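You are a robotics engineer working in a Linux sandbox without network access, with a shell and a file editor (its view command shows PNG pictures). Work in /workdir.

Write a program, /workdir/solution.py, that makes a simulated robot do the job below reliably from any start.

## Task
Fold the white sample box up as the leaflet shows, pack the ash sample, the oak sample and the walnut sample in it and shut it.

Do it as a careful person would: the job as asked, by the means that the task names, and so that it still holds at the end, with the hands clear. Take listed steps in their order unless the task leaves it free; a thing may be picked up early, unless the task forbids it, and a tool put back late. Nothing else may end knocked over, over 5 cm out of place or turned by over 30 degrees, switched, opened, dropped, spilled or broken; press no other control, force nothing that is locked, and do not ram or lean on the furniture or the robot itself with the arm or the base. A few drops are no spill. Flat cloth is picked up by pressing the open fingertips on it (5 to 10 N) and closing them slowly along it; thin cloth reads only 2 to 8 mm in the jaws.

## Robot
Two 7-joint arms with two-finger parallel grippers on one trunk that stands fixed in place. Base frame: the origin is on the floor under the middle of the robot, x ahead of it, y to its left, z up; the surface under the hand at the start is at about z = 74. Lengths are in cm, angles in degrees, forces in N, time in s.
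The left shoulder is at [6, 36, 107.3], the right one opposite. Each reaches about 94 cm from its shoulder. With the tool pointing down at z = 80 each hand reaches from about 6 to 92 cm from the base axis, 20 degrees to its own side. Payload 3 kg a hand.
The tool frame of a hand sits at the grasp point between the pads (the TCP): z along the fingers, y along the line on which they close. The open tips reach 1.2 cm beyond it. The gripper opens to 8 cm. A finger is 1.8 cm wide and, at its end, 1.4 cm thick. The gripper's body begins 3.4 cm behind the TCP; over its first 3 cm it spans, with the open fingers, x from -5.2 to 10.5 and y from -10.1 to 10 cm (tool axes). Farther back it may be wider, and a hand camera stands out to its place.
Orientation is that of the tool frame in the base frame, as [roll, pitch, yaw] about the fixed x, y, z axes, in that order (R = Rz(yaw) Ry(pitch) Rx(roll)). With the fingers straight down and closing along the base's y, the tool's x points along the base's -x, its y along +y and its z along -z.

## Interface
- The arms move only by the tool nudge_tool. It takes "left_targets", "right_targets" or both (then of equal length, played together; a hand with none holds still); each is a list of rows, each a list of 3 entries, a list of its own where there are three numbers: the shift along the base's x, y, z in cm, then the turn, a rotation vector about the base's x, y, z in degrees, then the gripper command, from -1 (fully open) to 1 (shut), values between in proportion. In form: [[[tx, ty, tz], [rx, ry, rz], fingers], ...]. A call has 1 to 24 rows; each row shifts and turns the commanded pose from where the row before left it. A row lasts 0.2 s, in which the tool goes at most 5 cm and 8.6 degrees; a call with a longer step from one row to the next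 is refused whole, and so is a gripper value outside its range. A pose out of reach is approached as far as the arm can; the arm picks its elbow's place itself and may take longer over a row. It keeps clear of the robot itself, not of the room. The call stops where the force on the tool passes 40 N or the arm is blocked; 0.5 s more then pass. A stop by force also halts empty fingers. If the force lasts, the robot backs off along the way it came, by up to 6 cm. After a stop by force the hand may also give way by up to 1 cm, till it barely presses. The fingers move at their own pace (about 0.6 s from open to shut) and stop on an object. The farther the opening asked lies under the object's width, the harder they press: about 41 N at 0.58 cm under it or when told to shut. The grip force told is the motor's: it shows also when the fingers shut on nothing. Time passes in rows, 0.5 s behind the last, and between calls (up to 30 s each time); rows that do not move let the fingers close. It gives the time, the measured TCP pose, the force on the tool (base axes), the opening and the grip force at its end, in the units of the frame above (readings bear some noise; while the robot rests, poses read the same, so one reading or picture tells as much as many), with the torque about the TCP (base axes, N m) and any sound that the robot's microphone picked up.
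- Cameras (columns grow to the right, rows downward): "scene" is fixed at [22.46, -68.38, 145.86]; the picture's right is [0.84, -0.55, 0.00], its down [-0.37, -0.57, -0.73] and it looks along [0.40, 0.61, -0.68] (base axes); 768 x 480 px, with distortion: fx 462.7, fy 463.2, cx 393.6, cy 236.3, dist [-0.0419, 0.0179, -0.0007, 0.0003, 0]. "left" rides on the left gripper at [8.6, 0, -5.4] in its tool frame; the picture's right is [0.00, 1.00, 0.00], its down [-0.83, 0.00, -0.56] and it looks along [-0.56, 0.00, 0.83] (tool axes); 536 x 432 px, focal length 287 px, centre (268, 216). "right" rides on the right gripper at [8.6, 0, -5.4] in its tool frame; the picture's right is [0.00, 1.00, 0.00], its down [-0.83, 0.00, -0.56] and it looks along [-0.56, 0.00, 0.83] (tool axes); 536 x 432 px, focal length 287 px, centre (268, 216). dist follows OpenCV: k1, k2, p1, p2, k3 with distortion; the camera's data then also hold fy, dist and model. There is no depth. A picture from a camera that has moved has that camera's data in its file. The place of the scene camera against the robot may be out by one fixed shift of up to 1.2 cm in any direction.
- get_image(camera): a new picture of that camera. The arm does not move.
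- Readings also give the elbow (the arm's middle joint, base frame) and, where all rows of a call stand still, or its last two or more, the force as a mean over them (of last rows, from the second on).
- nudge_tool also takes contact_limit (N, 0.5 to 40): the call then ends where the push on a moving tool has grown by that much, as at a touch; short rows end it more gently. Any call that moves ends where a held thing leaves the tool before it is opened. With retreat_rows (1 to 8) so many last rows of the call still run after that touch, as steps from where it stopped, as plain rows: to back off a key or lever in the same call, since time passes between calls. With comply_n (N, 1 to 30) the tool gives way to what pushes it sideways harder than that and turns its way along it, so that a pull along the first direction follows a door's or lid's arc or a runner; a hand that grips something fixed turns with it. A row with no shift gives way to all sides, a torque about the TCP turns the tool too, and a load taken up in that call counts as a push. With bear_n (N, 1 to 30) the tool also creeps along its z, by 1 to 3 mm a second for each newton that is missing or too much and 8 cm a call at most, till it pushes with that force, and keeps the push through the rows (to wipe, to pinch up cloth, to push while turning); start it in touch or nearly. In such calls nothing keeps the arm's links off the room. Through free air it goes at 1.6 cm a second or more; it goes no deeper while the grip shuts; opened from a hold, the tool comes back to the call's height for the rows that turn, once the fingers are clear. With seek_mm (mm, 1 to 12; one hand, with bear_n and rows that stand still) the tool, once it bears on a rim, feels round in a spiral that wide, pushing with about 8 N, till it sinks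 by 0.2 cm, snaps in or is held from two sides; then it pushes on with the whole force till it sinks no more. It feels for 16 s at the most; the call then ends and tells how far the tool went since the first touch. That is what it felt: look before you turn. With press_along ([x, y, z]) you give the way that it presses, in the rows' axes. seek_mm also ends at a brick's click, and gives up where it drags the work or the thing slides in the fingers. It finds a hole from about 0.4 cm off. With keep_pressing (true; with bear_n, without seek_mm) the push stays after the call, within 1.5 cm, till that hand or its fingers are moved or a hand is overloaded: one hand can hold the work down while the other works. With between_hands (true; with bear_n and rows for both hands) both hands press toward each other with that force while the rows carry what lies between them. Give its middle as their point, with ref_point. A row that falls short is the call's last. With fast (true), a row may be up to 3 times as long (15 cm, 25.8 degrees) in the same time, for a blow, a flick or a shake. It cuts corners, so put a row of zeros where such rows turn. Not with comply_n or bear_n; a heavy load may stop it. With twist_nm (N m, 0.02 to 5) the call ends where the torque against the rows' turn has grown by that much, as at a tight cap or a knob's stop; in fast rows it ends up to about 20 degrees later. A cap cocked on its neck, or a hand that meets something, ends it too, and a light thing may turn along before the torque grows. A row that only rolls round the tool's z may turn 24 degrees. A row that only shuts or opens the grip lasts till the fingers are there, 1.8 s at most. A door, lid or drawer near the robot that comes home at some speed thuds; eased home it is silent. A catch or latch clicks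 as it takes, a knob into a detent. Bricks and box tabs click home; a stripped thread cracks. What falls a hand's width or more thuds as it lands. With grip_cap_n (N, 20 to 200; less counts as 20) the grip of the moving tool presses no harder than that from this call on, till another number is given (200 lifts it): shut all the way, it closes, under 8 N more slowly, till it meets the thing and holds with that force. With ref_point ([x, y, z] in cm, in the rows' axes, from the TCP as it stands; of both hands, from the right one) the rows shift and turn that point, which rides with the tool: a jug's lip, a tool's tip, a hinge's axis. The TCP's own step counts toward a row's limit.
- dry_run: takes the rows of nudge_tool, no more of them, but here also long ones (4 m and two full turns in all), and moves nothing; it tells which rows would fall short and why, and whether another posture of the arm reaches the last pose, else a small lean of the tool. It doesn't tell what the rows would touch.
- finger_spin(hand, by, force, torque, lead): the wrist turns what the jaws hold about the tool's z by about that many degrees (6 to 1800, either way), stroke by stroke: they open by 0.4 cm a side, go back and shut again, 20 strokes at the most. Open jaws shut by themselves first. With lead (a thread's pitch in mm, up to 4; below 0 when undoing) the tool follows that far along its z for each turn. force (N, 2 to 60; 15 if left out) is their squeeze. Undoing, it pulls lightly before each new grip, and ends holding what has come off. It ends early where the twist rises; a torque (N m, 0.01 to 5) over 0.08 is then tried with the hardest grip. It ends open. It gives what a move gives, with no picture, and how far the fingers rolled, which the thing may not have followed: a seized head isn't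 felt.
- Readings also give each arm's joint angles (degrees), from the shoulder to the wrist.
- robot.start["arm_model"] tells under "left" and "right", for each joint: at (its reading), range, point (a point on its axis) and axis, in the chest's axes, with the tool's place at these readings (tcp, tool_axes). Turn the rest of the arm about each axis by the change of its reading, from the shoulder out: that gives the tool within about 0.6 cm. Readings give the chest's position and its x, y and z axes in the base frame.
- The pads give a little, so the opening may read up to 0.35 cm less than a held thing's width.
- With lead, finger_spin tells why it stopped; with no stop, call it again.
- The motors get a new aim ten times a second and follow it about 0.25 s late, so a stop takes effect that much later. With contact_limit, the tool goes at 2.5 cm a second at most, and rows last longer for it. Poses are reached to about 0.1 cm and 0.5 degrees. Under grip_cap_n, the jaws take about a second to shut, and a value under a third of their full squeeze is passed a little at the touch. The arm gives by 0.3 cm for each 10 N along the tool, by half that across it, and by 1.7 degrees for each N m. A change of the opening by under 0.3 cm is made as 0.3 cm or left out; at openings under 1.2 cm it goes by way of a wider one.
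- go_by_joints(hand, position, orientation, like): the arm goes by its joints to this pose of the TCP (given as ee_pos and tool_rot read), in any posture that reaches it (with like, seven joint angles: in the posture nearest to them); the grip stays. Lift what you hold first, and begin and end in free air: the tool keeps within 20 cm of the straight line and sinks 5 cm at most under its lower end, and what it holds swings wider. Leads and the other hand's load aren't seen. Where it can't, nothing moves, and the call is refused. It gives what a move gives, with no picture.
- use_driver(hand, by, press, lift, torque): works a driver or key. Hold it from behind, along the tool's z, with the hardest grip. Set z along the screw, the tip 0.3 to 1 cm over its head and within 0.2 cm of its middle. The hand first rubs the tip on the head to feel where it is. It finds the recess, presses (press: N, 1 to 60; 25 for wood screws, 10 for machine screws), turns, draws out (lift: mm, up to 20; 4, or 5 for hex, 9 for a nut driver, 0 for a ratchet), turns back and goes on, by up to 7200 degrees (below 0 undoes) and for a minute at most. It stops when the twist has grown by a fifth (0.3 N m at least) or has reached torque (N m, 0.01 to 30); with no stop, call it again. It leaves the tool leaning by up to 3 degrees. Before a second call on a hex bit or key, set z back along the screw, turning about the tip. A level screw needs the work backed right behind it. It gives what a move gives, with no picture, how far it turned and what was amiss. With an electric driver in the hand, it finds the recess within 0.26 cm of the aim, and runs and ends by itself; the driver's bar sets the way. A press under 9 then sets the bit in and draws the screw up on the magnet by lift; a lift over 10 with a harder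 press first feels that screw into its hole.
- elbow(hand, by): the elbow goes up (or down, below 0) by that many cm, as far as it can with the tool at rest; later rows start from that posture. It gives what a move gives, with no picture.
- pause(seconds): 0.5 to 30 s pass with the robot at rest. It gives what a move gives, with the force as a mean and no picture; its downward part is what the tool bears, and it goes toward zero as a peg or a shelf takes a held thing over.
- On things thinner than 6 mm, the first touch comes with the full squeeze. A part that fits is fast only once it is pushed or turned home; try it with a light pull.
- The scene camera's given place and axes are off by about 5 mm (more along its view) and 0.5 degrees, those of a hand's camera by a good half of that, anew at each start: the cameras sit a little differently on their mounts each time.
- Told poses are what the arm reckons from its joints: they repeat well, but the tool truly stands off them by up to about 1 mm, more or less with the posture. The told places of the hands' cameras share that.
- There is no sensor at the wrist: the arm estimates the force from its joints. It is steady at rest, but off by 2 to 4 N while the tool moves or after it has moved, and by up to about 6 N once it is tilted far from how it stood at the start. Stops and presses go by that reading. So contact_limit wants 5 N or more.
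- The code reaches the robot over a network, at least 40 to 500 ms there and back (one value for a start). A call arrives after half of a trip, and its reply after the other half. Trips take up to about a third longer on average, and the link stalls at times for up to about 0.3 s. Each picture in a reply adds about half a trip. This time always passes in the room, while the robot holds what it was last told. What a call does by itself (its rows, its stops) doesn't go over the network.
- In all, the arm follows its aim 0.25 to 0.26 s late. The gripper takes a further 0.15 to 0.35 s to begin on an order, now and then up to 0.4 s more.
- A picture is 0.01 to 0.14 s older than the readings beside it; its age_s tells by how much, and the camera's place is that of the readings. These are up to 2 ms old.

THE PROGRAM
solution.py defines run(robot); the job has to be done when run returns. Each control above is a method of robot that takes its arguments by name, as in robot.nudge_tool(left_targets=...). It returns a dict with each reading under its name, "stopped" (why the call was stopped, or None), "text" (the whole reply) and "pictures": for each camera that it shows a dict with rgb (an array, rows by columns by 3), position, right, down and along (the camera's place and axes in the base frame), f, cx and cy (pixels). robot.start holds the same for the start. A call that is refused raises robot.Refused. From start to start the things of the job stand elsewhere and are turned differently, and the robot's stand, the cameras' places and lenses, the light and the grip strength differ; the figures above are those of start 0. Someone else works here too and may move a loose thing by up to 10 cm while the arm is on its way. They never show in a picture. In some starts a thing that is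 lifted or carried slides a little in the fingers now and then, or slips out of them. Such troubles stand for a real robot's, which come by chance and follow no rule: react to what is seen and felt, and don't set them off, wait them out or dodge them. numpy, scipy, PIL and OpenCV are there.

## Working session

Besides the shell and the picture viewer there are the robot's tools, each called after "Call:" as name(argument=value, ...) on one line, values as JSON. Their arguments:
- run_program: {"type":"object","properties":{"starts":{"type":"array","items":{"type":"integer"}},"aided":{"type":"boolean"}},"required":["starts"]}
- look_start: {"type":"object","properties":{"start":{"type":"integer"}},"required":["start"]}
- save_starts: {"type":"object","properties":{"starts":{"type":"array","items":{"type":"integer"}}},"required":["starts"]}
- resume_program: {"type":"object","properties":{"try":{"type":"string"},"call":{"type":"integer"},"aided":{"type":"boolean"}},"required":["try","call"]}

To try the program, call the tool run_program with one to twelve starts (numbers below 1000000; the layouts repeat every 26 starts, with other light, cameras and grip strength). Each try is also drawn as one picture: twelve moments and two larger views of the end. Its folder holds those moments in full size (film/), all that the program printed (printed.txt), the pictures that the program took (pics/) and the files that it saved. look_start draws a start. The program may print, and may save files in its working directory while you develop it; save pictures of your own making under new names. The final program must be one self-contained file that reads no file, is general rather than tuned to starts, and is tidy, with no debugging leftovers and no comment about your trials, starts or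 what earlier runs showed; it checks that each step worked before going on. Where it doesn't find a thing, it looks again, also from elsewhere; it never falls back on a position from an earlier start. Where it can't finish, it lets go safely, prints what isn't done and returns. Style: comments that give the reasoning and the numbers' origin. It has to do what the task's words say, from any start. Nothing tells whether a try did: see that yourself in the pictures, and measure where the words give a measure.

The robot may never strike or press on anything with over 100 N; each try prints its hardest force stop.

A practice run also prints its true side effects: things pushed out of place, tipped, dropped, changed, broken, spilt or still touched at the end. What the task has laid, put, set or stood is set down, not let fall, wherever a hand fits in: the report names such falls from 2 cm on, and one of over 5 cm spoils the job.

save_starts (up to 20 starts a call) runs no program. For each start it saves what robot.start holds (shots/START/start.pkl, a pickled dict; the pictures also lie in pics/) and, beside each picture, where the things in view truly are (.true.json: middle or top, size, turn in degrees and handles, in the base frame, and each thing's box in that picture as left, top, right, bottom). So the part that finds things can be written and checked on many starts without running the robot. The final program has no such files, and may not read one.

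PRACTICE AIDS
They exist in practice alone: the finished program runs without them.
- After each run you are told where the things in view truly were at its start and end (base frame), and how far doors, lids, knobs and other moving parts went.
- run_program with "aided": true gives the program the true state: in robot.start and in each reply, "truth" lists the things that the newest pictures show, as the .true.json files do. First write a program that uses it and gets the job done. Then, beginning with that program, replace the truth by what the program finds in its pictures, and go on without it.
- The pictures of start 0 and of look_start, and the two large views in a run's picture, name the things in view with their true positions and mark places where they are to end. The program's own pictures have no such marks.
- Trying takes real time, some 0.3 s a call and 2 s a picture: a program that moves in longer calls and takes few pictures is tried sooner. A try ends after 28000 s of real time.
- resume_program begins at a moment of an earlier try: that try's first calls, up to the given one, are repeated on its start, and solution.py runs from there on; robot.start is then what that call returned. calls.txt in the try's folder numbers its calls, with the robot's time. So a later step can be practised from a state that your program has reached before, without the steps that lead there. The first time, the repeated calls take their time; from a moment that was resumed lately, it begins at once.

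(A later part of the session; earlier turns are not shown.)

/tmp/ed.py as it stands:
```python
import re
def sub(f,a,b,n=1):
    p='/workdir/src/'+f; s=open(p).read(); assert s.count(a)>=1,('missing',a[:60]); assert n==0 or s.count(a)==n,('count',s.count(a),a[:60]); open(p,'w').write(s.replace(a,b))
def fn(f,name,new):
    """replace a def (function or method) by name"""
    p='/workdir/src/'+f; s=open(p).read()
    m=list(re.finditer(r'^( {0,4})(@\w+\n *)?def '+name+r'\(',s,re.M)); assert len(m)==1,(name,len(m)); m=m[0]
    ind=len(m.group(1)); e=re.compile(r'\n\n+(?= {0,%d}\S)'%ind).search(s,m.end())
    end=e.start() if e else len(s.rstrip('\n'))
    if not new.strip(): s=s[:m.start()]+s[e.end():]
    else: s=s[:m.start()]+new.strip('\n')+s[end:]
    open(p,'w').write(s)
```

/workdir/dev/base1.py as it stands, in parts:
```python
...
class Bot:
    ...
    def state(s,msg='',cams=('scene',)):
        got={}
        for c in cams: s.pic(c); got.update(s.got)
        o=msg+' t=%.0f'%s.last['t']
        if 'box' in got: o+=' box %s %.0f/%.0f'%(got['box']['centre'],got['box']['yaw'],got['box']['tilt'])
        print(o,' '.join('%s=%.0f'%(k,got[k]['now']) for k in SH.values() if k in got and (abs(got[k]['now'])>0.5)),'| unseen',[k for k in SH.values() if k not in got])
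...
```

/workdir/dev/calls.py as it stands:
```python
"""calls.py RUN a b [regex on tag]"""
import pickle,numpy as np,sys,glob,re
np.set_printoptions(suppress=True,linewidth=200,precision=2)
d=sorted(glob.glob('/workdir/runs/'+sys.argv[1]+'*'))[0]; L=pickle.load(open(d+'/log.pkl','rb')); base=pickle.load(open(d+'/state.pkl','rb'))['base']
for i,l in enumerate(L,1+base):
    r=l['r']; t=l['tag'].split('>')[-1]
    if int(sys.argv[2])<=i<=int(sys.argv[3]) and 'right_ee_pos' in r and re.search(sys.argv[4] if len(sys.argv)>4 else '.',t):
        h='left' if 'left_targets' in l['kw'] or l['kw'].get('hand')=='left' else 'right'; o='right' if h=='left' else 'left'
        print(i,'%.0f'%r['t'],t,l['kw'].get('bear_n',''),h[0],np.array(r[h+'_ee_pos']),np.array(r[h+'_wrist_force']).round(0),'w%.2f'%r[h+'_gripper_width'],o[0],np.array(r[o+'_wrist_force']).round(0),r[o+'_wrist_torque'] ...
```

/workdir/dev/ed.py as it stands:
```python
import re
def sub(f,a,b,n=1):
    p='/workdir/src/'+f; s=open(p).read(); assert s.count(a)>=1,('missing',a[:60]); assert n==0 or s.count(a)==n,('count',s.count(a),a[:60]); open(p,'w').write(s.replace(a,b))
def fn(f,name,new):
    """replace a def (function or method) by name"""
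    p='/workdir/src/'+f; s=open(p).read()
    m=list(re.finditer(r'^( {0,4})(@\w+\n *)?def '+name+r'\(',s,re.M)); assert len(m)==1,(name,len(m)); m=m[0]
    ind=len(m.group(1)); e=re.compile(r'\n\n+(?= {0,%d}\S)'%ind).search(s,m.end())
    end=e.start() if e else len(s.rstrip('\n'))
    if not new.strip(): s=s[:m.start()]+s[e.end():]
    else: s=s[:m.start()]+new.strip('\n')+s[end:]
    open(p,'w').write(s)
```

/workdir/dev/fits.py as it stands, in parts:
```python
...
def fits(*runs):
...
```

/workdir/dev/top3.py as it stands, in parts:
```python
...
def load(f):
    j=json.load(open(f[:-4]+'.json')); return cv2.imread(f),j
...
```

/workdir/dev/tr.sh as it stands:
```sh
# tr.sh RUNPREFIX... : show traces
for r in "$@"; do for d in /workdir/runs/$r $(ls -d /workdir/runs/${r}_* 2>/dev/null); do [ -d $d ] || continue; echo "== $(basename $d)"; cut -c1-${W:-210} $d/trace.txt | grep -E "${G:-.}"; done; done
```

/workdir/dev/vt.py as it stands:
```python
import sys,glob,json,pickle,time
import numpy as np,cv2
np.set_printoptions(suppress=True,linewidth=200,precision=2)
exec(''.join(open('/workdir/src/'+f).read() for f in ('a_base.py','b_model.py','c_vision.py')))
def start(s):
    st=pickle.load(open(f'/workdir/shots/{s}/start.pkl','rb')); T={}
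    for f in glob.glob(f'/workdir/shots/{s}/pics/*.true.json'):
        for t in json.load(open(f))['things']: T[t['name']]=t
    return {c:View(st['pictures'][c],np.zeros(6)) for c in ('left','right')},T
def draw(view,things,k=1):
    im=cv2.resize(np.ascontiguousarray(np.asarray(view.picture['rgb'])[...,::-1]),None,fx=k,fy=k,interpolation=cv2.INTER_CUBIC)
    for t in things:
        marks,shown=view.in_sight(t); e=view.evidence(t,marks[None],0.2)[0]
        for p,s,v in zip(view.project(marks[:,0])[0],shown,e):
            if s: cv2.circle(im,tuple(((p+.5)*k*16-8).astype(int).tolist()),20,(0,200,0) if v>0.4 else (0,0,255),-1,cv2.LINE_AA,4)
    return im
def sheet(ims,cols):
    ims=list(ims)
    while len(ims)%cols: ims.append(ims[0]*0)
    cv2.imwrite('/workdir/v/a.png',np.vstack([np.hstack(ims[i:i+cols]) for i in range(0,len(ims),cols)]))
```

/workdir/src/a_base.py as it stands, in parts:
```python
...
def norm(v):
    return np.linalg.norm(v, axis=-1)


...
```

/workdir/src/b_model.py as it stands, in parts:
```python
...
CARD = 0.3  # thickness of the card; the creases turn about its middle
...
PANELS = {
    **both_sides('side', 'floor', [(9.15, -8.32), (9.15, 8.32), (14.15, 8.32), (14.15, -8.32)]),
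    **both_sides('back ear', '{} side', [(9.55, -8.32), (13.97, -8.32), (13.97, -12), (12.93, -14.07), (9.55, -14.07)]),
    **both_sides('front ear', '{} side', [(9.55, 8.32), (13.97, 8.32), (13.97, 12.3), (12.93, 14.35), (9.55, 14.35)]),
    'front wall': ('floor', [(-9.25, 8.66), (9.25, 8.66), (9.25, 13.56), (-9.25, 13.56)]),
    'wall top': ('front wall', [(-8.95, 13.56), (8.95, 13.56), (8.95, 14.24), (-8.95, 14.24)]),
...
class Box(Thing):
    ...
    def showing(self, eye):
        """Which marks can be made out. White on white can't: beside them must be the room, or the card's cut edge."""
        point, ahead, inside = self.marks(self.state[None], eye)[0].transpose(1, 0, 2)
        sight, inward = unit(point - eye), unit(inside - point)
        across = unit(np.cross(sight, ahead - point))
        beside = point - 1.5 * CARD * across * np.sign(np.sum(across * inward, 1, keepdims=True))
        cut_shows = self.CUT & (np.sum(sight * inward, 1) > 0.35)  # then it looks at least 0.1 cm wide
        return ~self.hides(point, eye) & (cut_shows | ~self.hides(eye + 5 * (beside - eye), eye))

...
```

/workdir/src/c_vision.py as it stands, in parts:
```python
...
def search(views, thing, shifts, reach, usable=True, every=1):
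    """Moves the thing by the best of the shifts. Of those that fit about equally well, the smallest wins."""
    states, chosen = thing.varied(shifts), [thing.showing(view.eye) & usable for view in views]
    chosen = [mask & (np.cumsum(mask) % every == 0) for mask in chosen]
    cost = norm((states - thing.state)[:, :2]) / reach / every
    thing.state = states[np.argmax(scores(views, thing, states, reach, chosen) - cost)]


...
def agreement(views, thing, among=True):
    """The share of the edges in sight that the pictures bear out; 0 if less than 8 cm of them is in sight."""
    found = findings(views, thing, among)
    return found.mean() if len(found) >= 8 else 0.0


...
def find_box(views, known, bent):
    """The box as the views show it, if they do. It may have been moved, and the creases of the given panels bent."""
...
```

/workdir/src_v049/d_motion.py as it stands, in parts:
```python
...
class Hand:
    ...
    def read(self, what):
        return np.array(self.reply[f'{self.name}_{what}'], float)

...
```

```bash
cd /workdir && W=190 sh dev/tr.sh 053_start3 | grep -v '] samples' | head -90
```

```text
== 053_start3
[0 0s] ## survey
[15 25s] box [ 63.  -19.1   1.7] [ 62.6 -19.1   1.3] edge 49.1 obstacles 2710 [ 84.5 -35.4] [98.9  9.8]
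[15 25s] ## clear_table
[85 172s] ## place_blank
[89 177s] fit ok ag 0.96 [ 63.  -19.1   1.7] err [0.36 0.03 0.39]  cpu 0.1
[101 206s] fit ok ag 0.96 [62.3 -4.2  2. ] err [ 0.43 -0.04  0.4 ]  cpu 0.2
[112 233s] fit ok ag 0.94 [60.2 -4.2 -0.2] err [ 0.39 -0.01  0.48]  cpu 0.2
[112 233s] ## calibrate
[130 266s] box [59.7 -4.1 -0.3] [59.8 -4.2 -0.6] mounts [ 0.38  0.79 -0.62  0.29 -0.15 -0.02] [ 0.02 -0.03 -0.31  0.45  0.06  0.16]
[130 266s] ## fold_sides
[141 291s] fit ok ag 0.98 [59.8 -4.1 -0.5] err [0.05 0.08 0.18] FS=-2/0(1.00)  cpu 0.5
[172 357s] fit ok ag 1.00 [59.6 -4.4 -1.7] err [0.03 0.11 0.36] FS=33/32(1.00)  cpu 0.6
[187 394s] fit ok ag 0.99 [60.  -4.3 -0.6] err [-0.02  0.07  0.01] NS=34/31(1.00)  cpu 0.6
[198 415s] fit ok ag 1.00 [59.9 -4.3 -0.6] err [-0.08  0.04  0.38] FS=32/32(1.00)  cpu 0.5
[211 456s] fit ok ag 0.98 [59.8 -4.4 -1.2] err [0.03 0.02 0.05] FS=83/83(0.96)  cpu 0.6
[224 494s] fit ok ag 0.99 [60.  -4.4 -0.6] err [0.03 0.01 0.34] NS=82/83(1.00)  cpu 0.7
[224 494s] ## fold_ears
[236 528s] fit ok ag 0.98 [60.  -4.4 -0.7] err [0.04 0.02 0.26] FS=76/76(1.00) FBE=86/87(0.91)  cpu 1.8
[248 564s] fit ok ag 0.95 [60.  -4.4 -0.7] err [0.02 0.02 0.26] NS=77/77(1.00) NBE=85/86(0.78)  cpu 1.8
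[260 590s] fit ok ag 1.00 [60.  -4.3 -0.7] err [-0.04  0.06  0.12] FS=75/76(1.00) FFE=-0/-1(1.00)  cpu 1.7
[272 625s] fit ok ag 0.99 [60.  -4.3 -0.7] err [-0.13  0.07  0.29] FS=78/79(1.00) FFE=86/86(0.96)  cpu 1.7
[284 661s] fit ok ag 0.99 [60.  -4.3 -0.7] err [-0.07  0.06  0.02] NS=78(1.00) NFE=88/87(0.96)  cpu 1.9
[284 661s] ## fold_front
[293 680s] fit ok ag 0.84 [59.9 -4.3 -0.6] err [-0.07 -0.    0.02] FW=4/0(1.00) IW=-2/0(1.00) ~FBE=67/87 ~WT=-6/-0  cpu 4.1
[308 727s] fit ok ag 0.84 [60.  -4.3 -0.6] err [-0.08  0.02  0.05] FW=46/42(1.00) IW=-1/1(0.93) ~FBE=49/86 ~NBE=70/86 ~WT=-3/1  cpu 1.9
[332 789s]   ! fold_front>fold>roll_over:1295 heard: click, click
[340 804s] fit ok ag 0.89 [60.2 -4.6 -0.5] err [-0.06 -0.04  0.13] FW=87/90(1.00) IW=80/98(0.00) ~FBE=29/86 ~NBE=54/86  cpu 2.2
[340 804s] ## fold_lid_rims
[346 816s] fit ok ag 0.91 [60.2 -4.6 -0.2] err [-0.15  0.05  0.51] ~FBE=26/86 ~NBE=54/86 ~IW=80/98  cpu 0.7
[356 837s] fit ok ag 0.84 [60.3 -4.6 -0.3] err [-0.11  0.07  0.22] FWG=-1/0(1.00) ~FBE=8/86 ~NBE=54/86 ~IW=80/98  cpu 1.0
[387 915s] fit ok ag 0.84 [60.6 -4.9 -1.5] err [0.   0.05 0.09] FWG=91/91(1.00) ~FBE=8/86 ~NBE=70/86 ~IW=80/99  cpu 0.9
[397 935s] fit ok ag 0.85 [60.5 -4.9 -1.1] err [-0.2   0.11  0.45] NWG=-0/0(1.00) ~FBE=8/86 ~NBE=70/86 ~IW=80/99  cpu 0.8
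[412 980s] fit ok ag 0.82 [60.7 -4.9 -0.7] err [-0.2   0.06  0.22] NWG=92/92(0.91) ~FBE=8/86 ~NBE=70/85 ~IW=80/99  cpu 3.1
[419 999s]   ! fold_lid_rims>fold>act>lift>break_crease>prise:811 stopped in row 2 (right hand): the force on the tool passed its limit at 40 N (the readings are from after the stop); the co
[425 1010s]   ! fold_lid_rims>fold>act>lift>break_crease>prise:811 stopped in row 3 (right hand): the force on the tool passed its limit at 40 N (the readings are from after the stop); the c
[433 1023s] fit ok ag 0.81 [60.7 -3.1 -0.3] err [-0.22  0.08  0.25] FL=2/1(1.00) ~FBE=8/86 ~NBE=70/85 ~IW=80/99  cpu 4.1
[443 1047s] fit ok ag 0.83 [60.8 -3.2 -0.3] err [-0.19  0.09  0.31] FL=1/1(1.00) ~FBE=8/86 ~NBE=70/85 ~IW=80/99  cpu 3.1
[468 1115s] fit ok ag 0.81 [61.  -3.3 -0.3] err [-0.12  0.01  0.38] FL=61/60(0.95) ~FBE=8/86 ~NBE=70/85 ~IW=80/99  cpu 4.0
[468 1115s] ## raise_back
[479 1140s] fit ok ag 0.84 [61.1 -3.3  0.6] err [-0.02 -0.22  0.58] BW=5/0(1.00) LID=-6(1.00) ~FBE=8/86 ~IW=80/99  cpu 4.4
[494 1195s] fit ok ag 0.84 [61.1 -3.2  0.4] err [-0.03 -0.14  0.4 ] BW=36/36(1.00) LID=0(0.00) ~FBE=8/87 ~IW=80/99  cpu 2.4
[494 1195s] ## pack
[520 1246s] fit ok ag 0.95 [61.  -3.1  0.4] err [-0.06 -0.05  0.41] ~FBE=8/87 ~IW=80/99  cpu 0.7
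[548 1304s] fit ok ag 0.97 [61.  -3.1  0.4] err [-0.06 -0.04  0.43] ~FBE=8/87 ~IW=80/99  cpu 0.6
[572 1350s] fit ok ag 0.97 [61.  -3.2  0.5] err [-0.09 -0.05  0.46] ~FBE=8/87 ~IW=80/99  cpu 0.7
[589 1381s] fit ok ag 0.90 [61.  -3.2  0.4] err [-0.08 -0.06  0.43] ~FBE=8/87 ~IW=80/99  cpu 0.6
[613 1430s] fit ok ag 0.93 [61.  -3.2  0.5] err [-0.07 -0.06  0.46] ~FBE=8/87 ~IW=80/99  cpu 0.7
[614 1430s] ## shut
[623 1449s] fit ok ag 0.90 [61.1 -3.2  0.3] err [ 0.   -0.1   0.26] BW=36/36(1.00) LID=-1/-0(0.81) ~FBE=8/87  cpu 2.2
[623 1449s] ## raise_back
[659 1563s] fit ok ag 0.85 [61.  -2.4  0.6] err [0.01 0.01 0.29] BW=86/88(0.92) LID=92/94(1.00) ~FBE=8/90 ~NBE=97/89  cpu 2.1
[662 1573s] ## end
```

```bash
cd /workdir && python3 dev/calls.py 053_start2 99 133 | cut -c1-220; python3 - <<'EOF'
import pickle
for r in ('053_start0','053_start2','053_start3'):
    L=pickle.load(open(f'/workdir/runs/{r}/log.pkl','rb'))
    for i,c in enumerate(L):
        if c['call']!='get_image' and c['r'].get('stopped') and '40 N' in c['r']['text']:
            h='left' if 'left_targets' in c['kw'] else 'right'
            print(r,i+1,c['tag'],{k:v for k,v in c['kw'].items() if 'targets' not in k},c['r'][h+'_ee_pos'],c['r'][h+'_wrist_force'],c['r']['text'].split('stopped')[1][:260])
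EOF
```

```text
100 183 swing:742  r [ 47.96 -38.01 103.95] [ 1.  1. -0.] w1.32 l [1. 0. 1.] 0.0 
101 184 go:755  r [ 48.02 -33.94 102.07] [-1. -1. -0.] w1.32 l [2. 1. 1.] 0.0 
102 186 swing:742  l [42.77 18.91 87.  ] [1. 2. 1.] w8.01 r [-1.  0. -1.] 0.08 
103 188 go:755  l [42.68 15.01 84.98] [ 0.  0. -1.] w1.26 r [-1. -0. -1.] 0.07 
104 192 go:757  l [42.72 15.04 76.19] [0. 0. 0.] w1.26 r [-1. -1. -1.] 0.07 
105 194 feel_down:716  l [42.69 15.06 75.22] [-0. -1.  2.] w1.23 r [-1. -1. -1.] 0.05 STOP
106 195 push_blank:1154  l [42.68 15.05 75.33] [1. 1. 2.] w1.26 r [-1. -1. -1.] 0.05 
107 197 push_blank:1155  l [41.43 12.14 75.31] [0. 1. 1.] w1.26 r [-1. -1. -1.] 0.07 
108 198 push_blank:1158  l [41.47 12.81 75.56] [-0.  0.  1.] w1.26 r [-1. -1. -1.] 0.07 
109 200 rise:731  l [ 41.46  12.82 101.96] [1. 0. 0.] w1.26 r [-1. -0. -1.] 0.06 
110 203 swing:742  l [ 48.04  37.92 104.  ] [-0.  0.  1.] w1.26 r [-1. -2. -1.] -0.01 
111 204 go:755  l [ 47.99  34.08 102.03] [-0. -0.  1.] w1.26 r [-1. -2. -1.] 0.12 
112 205 rise:731  r [ 47.98 -33.96 106.04] [ 0. -1. -3.] w1.32 l [0. 0. 0.] 0.05 
113 208 swing:742  r [ 44.19 -15.64 107.99] [-1. -2. -1.] w1.32 l [ 0. -0. -0.] 0.1 
114 209 go:755  r [ 44.14 -11.65 106.05] [-0. -1.  0.] w1.32 l [1. 1. 0.] 0.04 
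116 212 swing:742  r [ 47.94 -37.99 104.01] [-0.  0. -1.] w1.32 l [ 0. -0. -0.] 0.07 
117 213 go:755  r [ 48.08 -34.08 101.95] [-0. -1. -1.] w1.32 l [ 0.  0. -0.] -0.01 
118 215 swing:742  l [42.78 18.92 87.03] [0. 1. 0.] w1.26 r [ 1. -1. -2.] 0.02 
119 216 go:755  l [42.77 14.99 84.94] [-0.  1. -0.] w1.26 r [ 0. -2. -2.] 0.05 
120 220 go:757  l [42.79 15.03 76.13] [1. 0. 2.] w1.26 r [-0. -2. -2.] 0.04 
121 222 feel_down:716  l [42.78 15.02 75.22] [-0.  1.  0.] w1.26 r [-0. -2. -2.] 0.05 STOP
122 223 push_blank:1154  l [42.79 15.03 75.22] [ 0.  0. -0.] w1.23 r [-0. -2. -2.] 0.05 
123 226 push_blank:1155  l [41.44 12.17 75.28] [2. 1. 0.] w1.26 r [-0. -2. -2.] 0.05 
124 227 push_blank:1158  l [41.46 12.82 75.57] [1. 1. 1.] w1.26 r [-0. -2. -2.] 0.05 
125 229 rise:731  l [ 41.39  12.87 101.94] [ 1.  1. -1.] w1.26 r [ 0. -1. -2.] 0.03 
126 231 swing:742  l [ 48.04  37.89 103.98] [0. 1. 2.] w1.26 r [-1. -1. -1.] 0.07 
127 233 go:755  l [ 47.97  34.19 102.  ] [ 0. -0.  2.] w1.26 r [-0. -1. -2.] 0.02 
128 234 rise:731  r [ 48.   -34.01 106.02] [ 0. -1. -2.] w1.32 l [ 1. -0.  2.] 0.08 
129 236 swing:742  r [ 44.22 -15.64 107.98] [-1. -2. -1.] w1.32 l [-0. -0.  3.] 0.05 
130 238 go:755  r [ 44.07 -11.63 105.97] [-0. -2.  0.] w1.32 l [0. 0. 2.] 0.04 
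132 241 swing:742  r [ 48.02 -38.   104.05] [-1.  0. -2.] w1.32 l [ 1. -0.  1.] 0.19 
133 242 go:755  r [ 47.97 -33.99 101.96] [-0. -2. -0.] w1.32 l [1. 1. 2.] 0.07 
053_start0 166 fold_sides>fold>lift>lift>break_crease>prise:811 {'bear_n': 15, 'press_along': [-0.999923092717352, 0.012401961561214873, -0.0]} [69.04, -8.48, 75.64] [-0.2, 0.4, -1.2]  in row 4 (left hand): the force on the tool passed its limit at 40 N (the readings are from after the stop); the commanded pose is now the measured one
053_start0 170 fold_sides>fold>lift>lift>break_crease>touch_down>feel_down:716 {'contact_limit': 8} [69.7, -8.26, 75.66] [0.8, 2.5, 2.3]  in row 6 (right hand): the force on the tool changed by as much as was asked; the commanded pose now lies on the row's line, as far along as the tool got
053_start0 185 fold_sides>fold>hold>feel_down:716 {'contact_limit': 8} [57.58, 1.54, 75.78] [-1.5, -0.3, 1.2]  in row 9 (left hand): the force on the tool changed by as much as was asked; the commanded pose now lies on the row's line, as far along as the tool got
053_start0 195 fold_sides>fold>lift>lift>break_crease>touch_down>feel_down:716 {'contact_limit': 8} [67.65, -8.86, 75.64] [-0.7, -0.7, 1.1]  in row 7 (right hand): the force on the tool changed by as much as was asked; the commanded pose now lies on the row's line, as far along as the tool got
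053_start0 202 fold_sides>fold>lift>lift>touch_down>feel_down:716 {'contact_limit': 8} [67.05, -8.41, 75.74] [-0.6, 1.1, 0.4]  in row 5 (right hand): the force on the tool changed by as much as was asked; the commanded pose now lies on the row's line, as far along as the tool got
053_start0 235 fold_sides>fold>hold>feel_down:716 {'contact_limit': 8} [58.95, 13.35, 75.68] [-0.2, -0.7, 0.7]  in row 9 (left hand): the force on the tool changed by as much as was asked; the commanded pose now lies on the row's line, as far along as the tool got
053_start0 295 fold_ears>fold>hold>feel_down:716 {'contact_limit': 8} [55.95, -22.6, 75.64] [1.6, 2.1, 0.4]  in row 8 (right hand): the force on the tool changed by as much as was asked; the commanded pose now lies on the row's line, as far along as the tool got
053_start0 385 fold_lid_rims>fold>hold>feel_down:716 {'contact_limit': 8} [55.03, -19.24, 75.72] [-1.9, -0.7, 1.7]  in row 9 (left hand): the force on the tool changed by as much as was asked; the commanded pose now lies on the row's line, as far along as the tool got
053_start0 395 fold_lid_rims>fold>act>lift>break_crease>touch_down>feel_down:716 {'contact_limit': 8} [65.16, -29.33, 75.54] [1.8, 0.5, 0.4]  in row 7 (right hand): the force on the tool changed by as much as was asked; the commanded pose now lies on the row's line, as far along as the tool got
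053_start0 402 fold_lid_rims>fold>act>lift>break_crease>touch_down>feel_down:716 {'contact_limit': 8} [65.19, -29.3, 75.58] [0.3, 1.7, 2.2]  in row 5 (right hand): the force on the tool changed by as much as was asked; the commanded pose now lies on the row's line, as far along as the tool got
053_start0 409 fold_lid_rims>fold>act>lift>touch_down>feel_down:716 {'contact_limit': 8} [64.82, -29.02, 75.63] [0.4, 2.2, 0.0]  in row 6 (right hand): the force on the tool changed by as much as was asked; the commanded pose now lies on the row's line, as far along as the tool got
053_start0 426 fold_lid_rims>fold>hold>feel_down:716 {'contact_limit': 8} [57.64, -19.8, 75.71] [-1.6, 0.5, 1.7]  in row 10 (left hand): the force on the tool changed by as much as was asked; the commanded pose now lies on the row's line, as far along as the tool got
053_start0 451 fold_lid_rims>fold>act>lift>break_crease>touch_down>feel_down:716 {'contact_limit': 8} [54.73, -39.53, 75.23] [-1.6, 1.6, 1.9]  in row 7 (right hand): the force on the tool changed by as much as was asked; the commanded pose now lies on the row's line, as far along as the tool got
053_start0 458 fold_lid_rims>fold>act>lift>touch_down>feel_down:716 {'contact_limit': 8} [54.86, -38.87, 75.22] [0.4, 0.5, 2.3]  in row 7 (right hand): the force on the tool changed by as much as was asked; the commanded pose now lies on the row's line, as far along as the tool got
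053_start0 580 pack>act>bring>set_down:1038 {'contact_limit': 6} [58.05, -4.69, 76.05] [-1.0, -1.1, 1.9]  in row 4 (left hand): the force on the tool changed by as much as was asked; the commanded pose now lies on the row's line, as far along as the tool got
053_start2 105 place_blank>push_blank>feel_down:716 {'contact_limit': 8} [42.69, 15.06, 75.22] [-0.4, -0.6, 2.0]  in row 7 (left hand): the force on the tool passed its limit at 40 N (the readings are from after the stop); the commanded pose is now the measured one
053_start2 121 place_blank>push_blank>feel_down:716 {'contact_limit': 8} [42.78, 15.02, 75.22] [-0.2, 0.8, 0.2]  in row 7 (left hand): the force on the tool changed by as much as was asked; the commanded pose now lies on the row's line, as far along as the tool got
053_start2 137 place_blank>push_blank>feel_down:716 {'contact_limit': 8} [42.79, 14.95, 75.23] [0.2, 2.5, 2.2]  in row 7 (left hand): the force on the tool passed its limit at 40 N (the readings are from after the stop); the commanded pose is now the measured one
053_start2 153 place_blank>push_blank>feel_down:716 {'contact_limit': 8} [42.78, 14.91, 75.27] [0.0, -0.3, 0.9]  in row 7 (left hand): the force on the tool passed its limit at 40 N (the readings are from after the stop); the commanded pose is now the measured one
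053_start2 169 place_blank>push_blank>feel_down:716 {'contact_limit': 8} [42.82, 14.96, 75.23] [-0.7, -0.4, 2.6]  in row 7 (left hand): the force on the tool changed by as much as was asked; the commanded pose now lies on the row's line, as far along as the tool got
053_start2 185 place_blank>push_blank>feel_down:716 {'contact_limit': 8} [42.72, 14.92, 75.21] [0.1, 0.7, 1.6]  in row 7 (left hand): the force on the tool passed its limit at 40 N (the readings are from after the stop); the commanded pose is now the measured one
053_start2 201 place_blank>push_blank>feel_down:716 {'contact_limit': 8} [42.71, 14.93, 75.22] [-1.3, 0.5, 3.4]  in row 7 (left hand): the force on the tool changed by as much as was asked; the commanded pose now lies on the row's line, as far along as the tool got
053_start2 217 place_blank>push_blank>feel_down:716 {'contact_limit': 8} [42.79, 14.99, 75.22] [0.0, 0.5, 2.7]  in row 7 (left hand): the force on the tool changed by as much as was asked; the commanded pose now lies on the row's line, as far along as the tool got
053_start2 233 place_blank>push_blank>feel_down:716 {'contact_limit': 8} [42.78, 14.93, 75.22] [0.9, -0.5, 1.4]  in row 7 (left hand): the force on the tool changed by as much as was asked; the commanded pose now lies on the row's line, as far along as the tool got
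053_start2 249 place_blank>push_blank>feel_down:716 {'contact_limit': 8} [42.82, 15.01, 75.25] [-0.6, 0.8, 3.1]  in row 7 (left hand): the force on the tool passed its limit at 40 N (the readings are from after the stop); the commanded pose is now the measured one
053_start2 265 place_blank>push_blank>feel_down:716 {'contact_limit': 8} [42.84, 14.95, 75.22] [-0.1, 1.2, 0.8]  in row 7 (left hand): the force on the tool changed by as much as was asked; the commanded pose now lies on the row's line, as far along as the tool got
053_start2 281 place_blank>push_blank>feel_down:716 {'contact_limit': 8} [42.85, 14.92, 75.23] [-0.3, 1.3, 2.7]  in row 7 (left hand): the force on the tool changed by as much as was asked; the commanded pose now lies on the row's line, as far along as the tool got
053_start2 297 place_blank>push_blank>feel_down:716 {'contact_limit': 8} [42.82, 14.95, 75.21] [0.3, 2.4, 2.1]  in row 7 (left hand): the force on the tool passed its limit at 40 N (the readings are from after the stop); the commanded pose is now the measured one
053_start2 313 place_blank>push_blank>feel_down:716 {'contact_limit': 8} [42.75, 14.97, 75.22] [-0.5, 0.7, 1.9]  in row 7 (left hand): the force on the tool changed by as much as was asked; the commanded pose now lies on the row's line, as far along as the tool got
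053_start3 419 fold_lid_rims>fold>act>lift>break_crease>prise:811 {'bear_n': 15, 'press_along': [0.01268513598292213, 0.9999195404256759, -0.0]} [60.32, -40.33, 75.24] [-2.6, 3.4, 4.1]  in row 2 (right hand): the force on the tool passed its limit at 40 N (the readings are from after the stop); the commanded pose is now the measured one
053_start3 423 fold_lid_rims>fold>act>lift>break_crease>touch_down>feel_down:716 {'contact_limit': 8} [60.18, -40.42, 75.26] [1.0, 1.0, 2.5]  in row 7 (right hand): the force on the tool changed by as much as was asked; the commanded pose now lies on the row's line, as far along as the tool got
053_start3 425 fold_lid_rims>fold>act>lift>break_crease>prise:811 {'bear_n': 15, 'press_along': [0.01268513598292213, 0.9999195404256759, -0.0]} [60.24, -39.92, 75.29] [-0.5, 2.1, 0.9]  in row 3 (right hand): the force on the tool passed its limit at 40 N (the readings are from after the stop); the commanded pose is now the measured one
053_start3 438 fold_lid_rims>fold>hold>feel_down:716 {'contact_limit': 8} [61.95, -18.9, 75.67] [-0.7, -1.3, 0.9]  in row 10 (left hand): the force on the tool changed by as much as was asked; the commanded pose now lies on the row's line, as far along as the tool got
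053_start3 448 fold_lid_rims>fold>act>lift>break_crease>touch_down>feel_down:716 {'contact_limit': 8} [60.65, -38.84, 75.28] [0.2, -0.2, 2.6]  in row 7 (right hand): the force on the tool changed by as much as was asked; the commanded pose now lies on the row's line, as far along as the tool got
053_start3 455 fold_lid_rims>fold>act>lift>touch_down>feel_down:716 {'contact_limit': 8} [60.69, -38.2, 75.27] [-1.0, 1.3, 3.9]  in row 7 (right hand): the force on the tool changed by as much as was asked; the commanded pose now lies on the row's line, as far along as the tool got
053_start3 512 pack>act>bring>set_down:1038 {'contact_limit': 6} [64.74, -3.88, 76.08] [0.7, -0.3, 0.9]  in row 4 (left hand): the force on the tool changed by as much as was asked; the commanded pose now lies on the row's line, as far along as the tool got
053_start3 536 pack>act>bring>set_down:1038 {'contact_limit': 6} [57.48, -3.61, 76.6] [0.7, 0.5, 1.8]  in row 3 (left hand): the force on the tool changed by as much as was asked; the commanded pose now lies on the row's line, as far along as the tool got
053_start3 540 pack>act>bring>set_down:1038 {'contact_limit': 6} [55.03, 25.61, 76.33] [-0.5, 1.4, 0.9]  in row 3 (left hand): the force on the tool changed by as much as was asked; the commanded pose now lies on the row's line, as far along as the tool got
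```

```bash
cd /workdir && G='!|FAIL|##|REFUSED|box |front|FW=|FL=' W=170 sh dev/tr.sh 053_start0 053_start1
```

```text
== 053_start0
[0 0s] ## survey
[15 17s] box [ 66.  -13.1 -14.9] [ 65.9 -13.1 -14. ] edge 48.7 obstacles 3354 [ 86.1 -45.8] [99.3  6.2]
[15 17s] ## clear_table
[88 141s] ## place_blank
[130 219s] ## calibrate
[148 243s] box [59.1 -3.5 -0.7] [59.1 -3.6 -0.6] mounts [ 0.14  0.14  0.15  0.37 -0.68 -0.1 ] [ 0.34  0.24 -0.2   0.39 -0.03 -0.33]
[148 243s] ## fold_sides
[166 274s]   ! fold_sides>fold>lift>lift>break_crease>prise:811 stopped in row 4 (left hand): the force on the tool passed its limit at 40 N (the readings are from after 
[266 465s] ## fold_ears
[326 605s] ## fold_front
[335 618s] fit ok ag 0.87 [57.5 -3.3 -4.6] err [-0.08  0.06 -0.22] FW=2/0(1.00) IW=3/0(1.00) ~FBE=69/85 ~NBE=68/86 ~WT=-8/-0  cpu 2.3
[350 656s] fit ok ag 0.85 [57.6 -3.4 -4.6] err [ 0.01  0.02 -0.22] FW=45/42(1.00) IW=0/1(0.97) ~FBE=54/85 ~NBE=61/86  cpu 1.8
[366 690s]   ! fold_front>fold>roll_over:1295 heard: click, click
[374 702s] fit ok ag 0.86 [57.5 -3.7 -4.5] err [-0.07 -0.03 -0.18] FW=88/90(1.00) IW=45/97(0.65) ~FBE=38/84 ~NBE=47/85 ~WT=49/82  cpu 1.8
[374 702s] ## fold_lid_rims
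[471 909s] fit ok ag 0.77 [58.2 -4.1 -5.7] err [-0.03  0.02 -0.09] FL=60/60(0.95) ~FBE=1/84 ~NBE=12/85 ~WT=49/82 ~IW=45/97  cpu 3.9
[471 909s] ## raise_back
[497 982s] ## pack
[589 1125s] ## shut
[598 1139s] ## raise_back
[637 1258s] ## end
== 053_start1
[0 0s] ## survey
[15 17s] box [ 66.1  -1.6 -47.2] [ 66.2  -1.2 -47. ] edge 38.6 obstacles 4599 [ 85.6 -65. ] [98.8 15. ]
[15 17s] ## clear_table
[20 27s] REFUSED go_by_joints clear_table>find_samples>go>swing:742 it found no way there; nothing moved
[59 90s] ## place_blank
[136 234s] ## calibrate
[154 258s] box [56.  -3.7 -0.5] [56.  -3.6 -0.5] mounts [-0.12  0.04 -0.17 -0.01 -0.04  0.07] [ 0.59 -0.05 -0.04 -0.27 -0.11 -0.2 ]
[154 258s] ## fold_sides
[257 460s] ## fold_ears
[317 602s] ## fold_front
[326 617s] fit ok ag 0.83 [56.3 -3.7  0.5] err [ 0.04 -0.11  0.04] FW=1/0(1.00) IW=2/0(1.00) ~FBE=70/85 ~NBE=69/86 ~WT=-6/-0  cpu 9.8
[341 661s] fit ok ag 0.70 [56.4 -0.5  0.7] err [0.06 3.19 0.37] FW=60/43(0.00) IW=23/1(0.92) ~FBE=59/85 ~NBE=34/86 ~FFE=92/86  cpu 9.2
[350 682s] fit ok ag 0.72 [56.4 -1.3  1.1] err [-0.03  2.27  0.26] FW=56/42(0.95) IW=15/1(0.79) ~FBE=41/85 ~NBE=34/86 ~FFE=76/86 ~NFE=82/86  cpu 9.1
[382 747s] fit ok ag 0.80 [56.4 -3.2  1. ] err [-0.03  0.23 -0.01] FW=7/11(0.90) IW=18/1(0.95) ~FBE=27/84 ~NBE=19/86 ~NFE=77/86  cpu 10.6
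[389 766s] fit ok ag 0.84 [56.2 -3.5  0.9] err [ 0.04 -0.05 -0.06] FW=14/12(1.00) IW=25/0(0.98) ~FBE=27/84 ~NBE=3/86 ~WT=-26/1  cpu 2.1
[403 800s]   ! fold_front>fold>roll_over:1295 heard: click, click
[413 815s] fit ok ag 0.89 [56.2 -3.9  1. ] err [ 0.01 -0.12  0.01] FW=89/89(1.00) IW=80/96(0.00) ~FBE=26/84 ~NBE=3/85  cpu 1.9
[413 815s] ## fold_lid_rims
[541 1061s] fit ok ag 0.82 [56.7 -4.3  0.9] err [-0.04 -0.22 -0.04] FL=59/58(0.95) ~FBE=2/84 ~NBE=3/85 ~IW=80/96  cpu 3.8
[541 1061s] ## raise_back
[567 1135s] ## pack
[659 1274s] ## shut
[668 1286s] ## raise_back
[707 1394s] ## end
```

```bash
cd /workdir && cat dev/fits.py; cat dev/refit.py
```

```text
"""exec-able: fits(run) -> recorded fits with their pictures"""
exec(open('/workdir/dev/vt.py').read())
def pic(d,call):
    f=glob.glob(f'{d}/pics/{call:03d}_*.png')[0]; j=json.load(open(f[:-4]+'.json')); j={k:np.array(v) if isinstance(v,list) else v for k,v in j.items()}
    j['rgb']=cv2.imread(f)[...,::-1]; j['hand']=f.split('_')[-1][:-4]; return j
def fits(*runs):
    o=[]
    for d in sorted(d for run in runs for d in glob.glob('/workdir/runs/'+run+'*')):
        S=pickle.load(open(d+'/state.pkl','rb'))
        files=sorted((f for f in glob.glob(d+'/pics/*.json') if 'true' not in f),key=lambda f:int(f.split('/')[-1].split('_')[0])); pos=np.array([json.load(open(f))['position'] for f in files])
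        last={}
        for f in S['fits']:
            f['views']=[]
            for q in f.get('pics') or [f['pic']]:
                c=np.flatnonzero(norm(pos-q['position'])<0.02); n=[int(files[i].split('/')[-1].split('_')[0]) for i in c]; n=min(n,key=lambda k:abs(k-f['call']))
                p=pic(d,n); p.update(q); f['views'].append(View(p,f['mount'].copy()))
            f['run']=d.split('/')[-1]
            last.update({k:t['now'] for k,t in f['truth'].items() if k in PANELS})
            if f['true_box'] is not None: f['true']=Box(*f['true_box']); f['true'].state[3:]=f['after'][3:]; f['true'].expect(last)
            o.append(f)
    return o
exec(open('/workdir/dev/fits.py').read())
SH={'far side': 'FS', 'near side': 'NS', 'far back ear': 'FBE', 'near back ear': 'NBE', 'far front ear': 'FFE','near front ear': 'NFE', 'front wall': 'FW', 'wall top': 'WT', 'inner wall': 'IW', 'back wall': 'BW','lid': 'LID', 'far wing': 'FWG', 'near wing': 'NWG', 'flap': 'FL','floor':'F'}
F=fits(*sys.argv[1].split(','))
for i,f in enumerate(F):
    if len(f['views'])<2 or 'true' not in f or (len(sys.argv)>2 and i not in eval(sys.argv[2])): continue
    t=f['true']; v=f['views']; P=[p for p in f['panels'] if p!='wall top']; t0=time.time()
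    b=find_box(v,Box(*f['before']),P)
    if b is None: print(i,f['run'][:3],f['call'],'FAIL',[SH[p] for p in P],'true ag %.2f'%agreement(v,t)); continue
    e=b.state[:3]-t.state[:3]; bad=[p for p in PANELS if abs(b[p]-t[p])>4]
    print(i,f['run'][:3],f['call'],'%.2f'%agreement(v,b),e.round(2),*['%s=%.0f/%.0f(%.1f)'%(SH[p],b[p],t[p],agreement(v,b,b.OWNER==p)) for p in P],*['~%s=%.0f/%.0f'%(SH[p],b[p],t[p]) for p in bad if p not in P],'%.1fs'%(time.time()-t0))
```

```bash
cd /workdir && cat dev/vt.py; cat > /tmp/v.py <<'EOF'
exec(open('/workdir/dev/fits.py').read())
F=[f for f in fits('053_start1') if f['call'] in (341,)]+[f for f in fits('053_start3') if f['call'] in (340,)]
ims=[]
for f in F:
    for v in f['views']:
        ims.append(draw(v,f['true']))
sheet(ims,2)
EOF
grep -n "def draw" -A14 dev/vt.py >/dev/null; python3 /tmp/v.py
```

```text
import sys,glob,json,pickle,time
import numpy as np,cv2
np.set_printoptions(suppress=True,linewidth=200,precision=2)
exec(''.join(open('/workdir/src/'+f).read() for f in ('a_base.py','b_model.py','c_vision.py')))
def start(s):
    st=pickle.load(open(f'/workdir/shots/{s}/start.pkl','rb')); T={}
    for f in glob.glob(f'/workdir/shots/{s}/pics/*.true.json'):
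        for t in json.load(open(f))['things']: T[t['name']]=t
    return {c:View(st['pictures'][c],np.zeros(6)) for c in ('left','right')},T
def draw(view,things,k=1):
    im=cv2.resize(np.ascontiguousarray(np.asarray(view.picture['rgb'])[...,::-1]),None,fx=k,fy=k,interpolation=cv2.INTER_CUBIC)
    for t in things:
        marks,shown=view.in_sight(t); e=view.evidence(t,marks[None],0.2)[0]
        for p,s,v in zip(view.project(marks[:,0])[0],shown,e):
            if s: cv2.circle(im,tuple(((p+.5)*k*16-8).astype(int).tolist()),20,(0,200,0) if v>0.4 else (0,0,255),-1,cv2.LINE_AA,4)
    return im
def sheet(ims,cols):
    ims=list(ims)
    while len(ims)%cols: ims.append(ims[0]*0)
    cv2.imwrite('/workdir/v/a.png',np.vstack([np.hstack(ims[i:i+cols]) for i in range(0,len(ims),cols)]))Traceback (most recent call last):
  File "/tmp/v.py", line 6, in <module>
    ims.append(draw(v,f['true']))
               ~~~~^^^^^^^^^^^^^
  File "<string>", line 12, in draw
  File "<string>", line 133, in __getitem__
ValueError: 0 is not in list
```

```bash
cd /workdir && sed -i "s/draw(v,f\['true'\])/draw(v,[f['true']],1.4)[:430]/" /tmp/v.py && python3 /tmp/v.py
```

```text
(no output)
```

View /workdir/v/a.png

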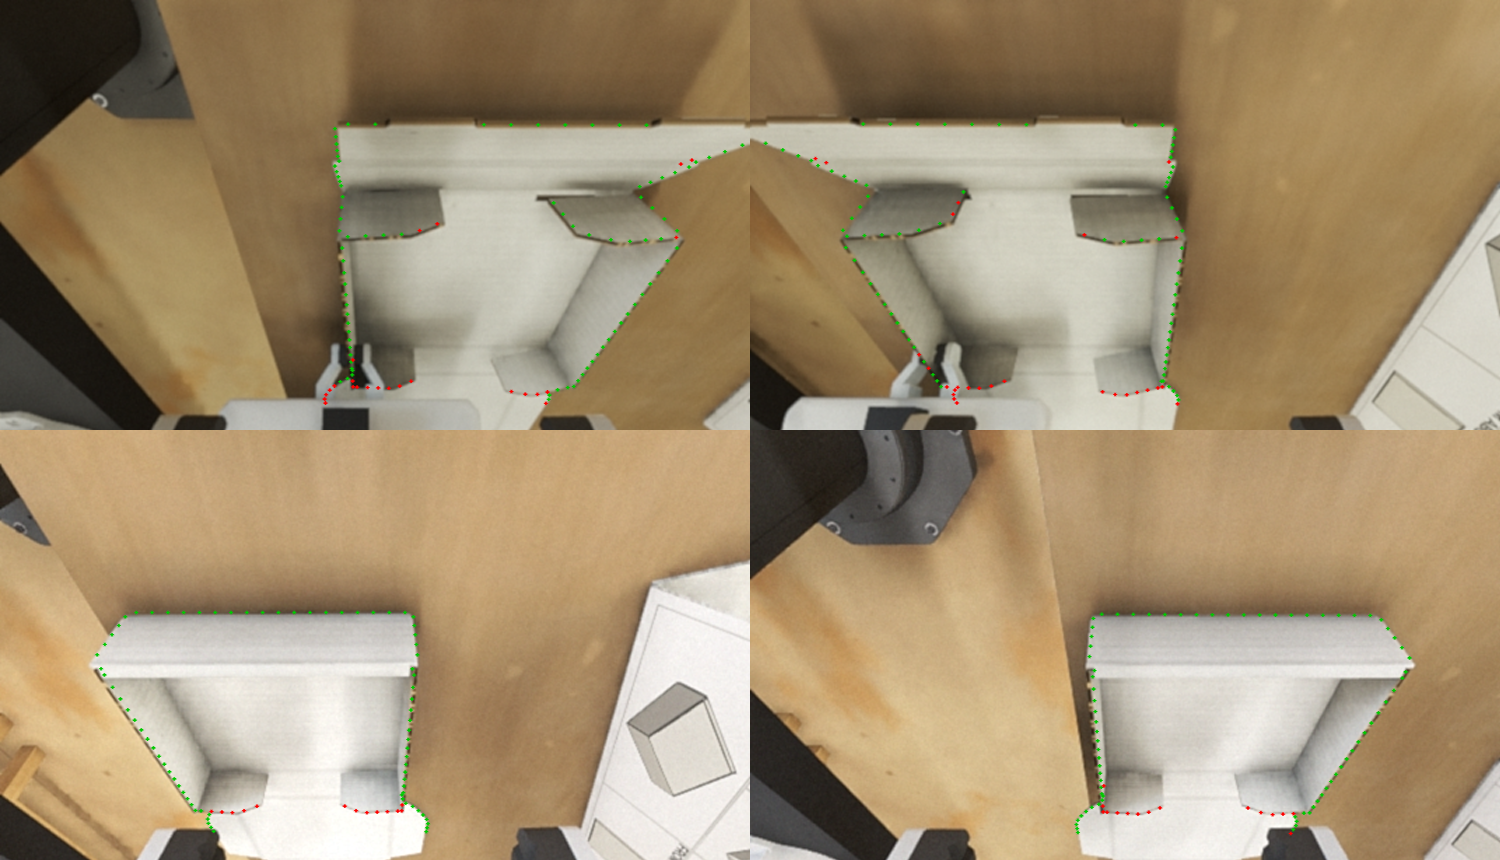

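```bash
cd /workdir && cat > /tmp/e.py <<'EOF'
exec(open('/workdir/dev/ed.py').read())
sub('b_model.py',"""        cut_shows = self.CUT & (np.sum(sight * inward, 1) > 0.35)  # then it looks at least 0.1 cm wide
""","""        cut_shows = self.CUT & (CARD * np.sum(sight * inward, 1) > norm(point - eye) / 150)  # two pixels wide or more
""")
EOF
python3 /tmp/e.py; cat > /tmp/rf.py <<'EOF'
exec(open('/workdir/dev/fits.py').read())
SH={'far side': 'FS', 'near side': 'NS', 'far back ear': 'FBE', 'near back ear': 'NBE', 'far front ear': 'FFE','near front ear': 'NFE', 'front wall': 'FW', 'wall top': 'WT', 'inner wall': 'IW', 'back wall': 'BW','lid': 'LID', 'far wing': 'FWG', 'near wing': 'NWG', 'flap': 'FL','floor':'F'}
# refit with the prior's wrongly drifted angles repaired; prints only doubtful fits unless 'all'
F=fits(*sys.argv[1].split(',')); ALL='all' in sys.argv; pat=sys.argv[2] if len(sys.argv)>2 and sys.argv[2]!='all' else '.'
import re
n=0; E=[]; T=0; A=[]
for i,f in enumerate(F):
    if len(f['views'])<2 or 'true' not in f or not re.search(pat,f['tag']): continue
    t=f['true']; v=f['views']; P=[p for p in f['panels'] if p!='wall top']; t0=time.time()
    k=Box(*f['before'])
    for p in PANELS:
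        if p not in P and abs(k[p]-t[p])>9: k[p]=t[p]
    if norm(k.state[:2]-t.state[:2])>2 and 'front' in f['tag']: k.state[:3]=t.state[:3]+0.2
    b=find_box(v,k,P); n+=1; T+=time.time()-t0
    if b is None: print(i,f['run'],f['call'],'FAIL',[SH[p] for p in P],'true ag %.2f'%agreement(v,t)); continue
    e=b.state[:3]-t.state[:3]; bad=[p for p in PANELS if abs(b[p]-t[p])>5]; E.append(e); A.append(agreement(v,b))
    if ALL or bad or norm(e[:2])>0.4 or abs(e[2])>0.8 or A[-1]<0.83:
        print(i,f['run'],f['call'],'%.2f'%A[-1],e.round(2),*['%s=%.0f/%.0f(%.1f)'%(SH[p],b[p],t[p],agreement(v,b,b.OWNER==p)) for p in P],*['~%s=%.0f/%.0f'%(SH[p],b[p],t[p]) for p in bad if p not in P],'%.1fs'%(time.time()-t0))
print(n,'fits, rms',np.sqrt(np.mean(np.square(E),0)),'mean ag %.2f'%np.mean(A),'%.1fs each'%(T/n))
EOF
cp /tmp/rf.py dev/rf.py; (python3 dev/rf.py 053_start0,053_start1 > /tmp/o1 &  python3 dev/rf.py 053_start3,050,052 > /tmp/o2; wait); cat /tmp/o1 /tmp/o2
```

```text
19 053_start0 374 0.92 [-0.07 -0.03 -0.19] FW=88/90(1.0) IW=45/97(0.7) ~WT=49/82 2.5s
23 053_start0 431 0.83 [-0.09  0.09  0.06] NWG=-0/-0(1.0) 3.8s
25 053_start0 471 0.78 [-0.03  0.06 -0.09] FL=60/60(0.9) 4.0s
27 053_start0 497 0.87 [-0.05 -0.25 -0.01] BW=38/36(1.0) LID=-2/0(1.0) ~NBE=-312/86 ~WT=95/82 ~FWG=95/90 3.0s
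51 053_start1 326 0.92 [ 0.04 -0.12  0.02] FW=1/0(1.0) IW=2/0(1.0) ~WT=-6/-0 2.1s
52 053_start1 341 0.76 [ 0.11 -0.07  0.13] FW=20/43(0.4) IW=9/1(0.7) ~WT=38/1 9.6s
53 053_start1 350 0.81 [0.   0.16 0.17] FW=35/42(0.0) IW=22/1(0.7) ~WT=21/1 8.9s
54 053_start1 382 0.98 [-0.01 -0.16  0.04] FW=13/11(1.0) IW=19/1(1.0) ~WT=-21/1 2.6s
55 053_start1 389 0.87 [ 0.05 -0.07 -0.06] FW=14/12(1.0) IW=22/0(1.0) ~WT=-23/1 1.9s
56 053_start1 413 0.98 [ 0.01 -0.11 -0.04] FW=89/89(1.0) IW=80/96(0.0) 1.8s
64 053_start1 552 0.89 [ 0.18 -0.23 -0.17] BW=4/-0(1.0) LID=-5/0(0.0) 4.2s
62 fits, rms [0.07 0.12 0.18] mean ag 0.95 1.7s each
1 050_start18 467 0.85 [-0.03 -0.27 -0.09] BW=41/34(0.9) LID=-9/-2(1.0) 3.5s
7 050_start18 597 0.94 [ 0.02 -0.16 -0.29] BW=39/34(1.0) LID=-6/-0(1.0) 2.8s
8 050_start18 632 0.88 [-0.32 -1.74  0.27] BW=68/52(1.0) LID=40/54(0.8) ~FWG=83/90 2.7s
9 050_start18 649 0.86 [-0.27 -0.72  0.31] BW=58/52(1.0) LID=50/55(0.8) ~FWG=83/89 3.0s
10 050_start18 666 0.83 [-0.21 -0.75  0.2 ] BW=58/52(0.6) LID=50/55(0.8) ~FWG=83/89 3.0s
11 050_start18 683 0.85 [-0.22 -0.78  0.4 ] BW=59/52(0.7) LID=49/55(0.8) ~FWG=83/89 2.9s
12 052_start18 597 0.93 [ 0.   -0.24 -0.32] BW=41/34(1.0) LID=-9/-0(1.0) 3.1s
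13 052_start18 651 0.91 [-0.   -0.32  0.13] BW=97/88(0.8) LID=81/94(1.0) ~FBE=84/89 ~NBE=84/89 2.9s
31 053_start3 340 0.98 [-0.06 -0.04  0.14] FW=87/90(1.0) IW=80/98(0.0) 2.6s
40 053_start3 479 0.84 [-0.03 -0.2   0.48] BW=5/0(1.0) LID=-5/0(1.0) 2.8s
41 053_start3 494 0.83 [-0.02 -0.05  0.41] BW=35/36(1.0) LID=1/0(0.0) ~FBE=100/87 ~WT=48/80 3.4s
48 053_start3 659 0.98 [-0.01  0.    0.31] BW=88/88(0.9) LID=93/94(0.0) ~FBE=104/90 ~NBE=97/89 3.0s
45 fits, rms [0.12 0.35 0.29] mean ag 0.93 1.7s each
```

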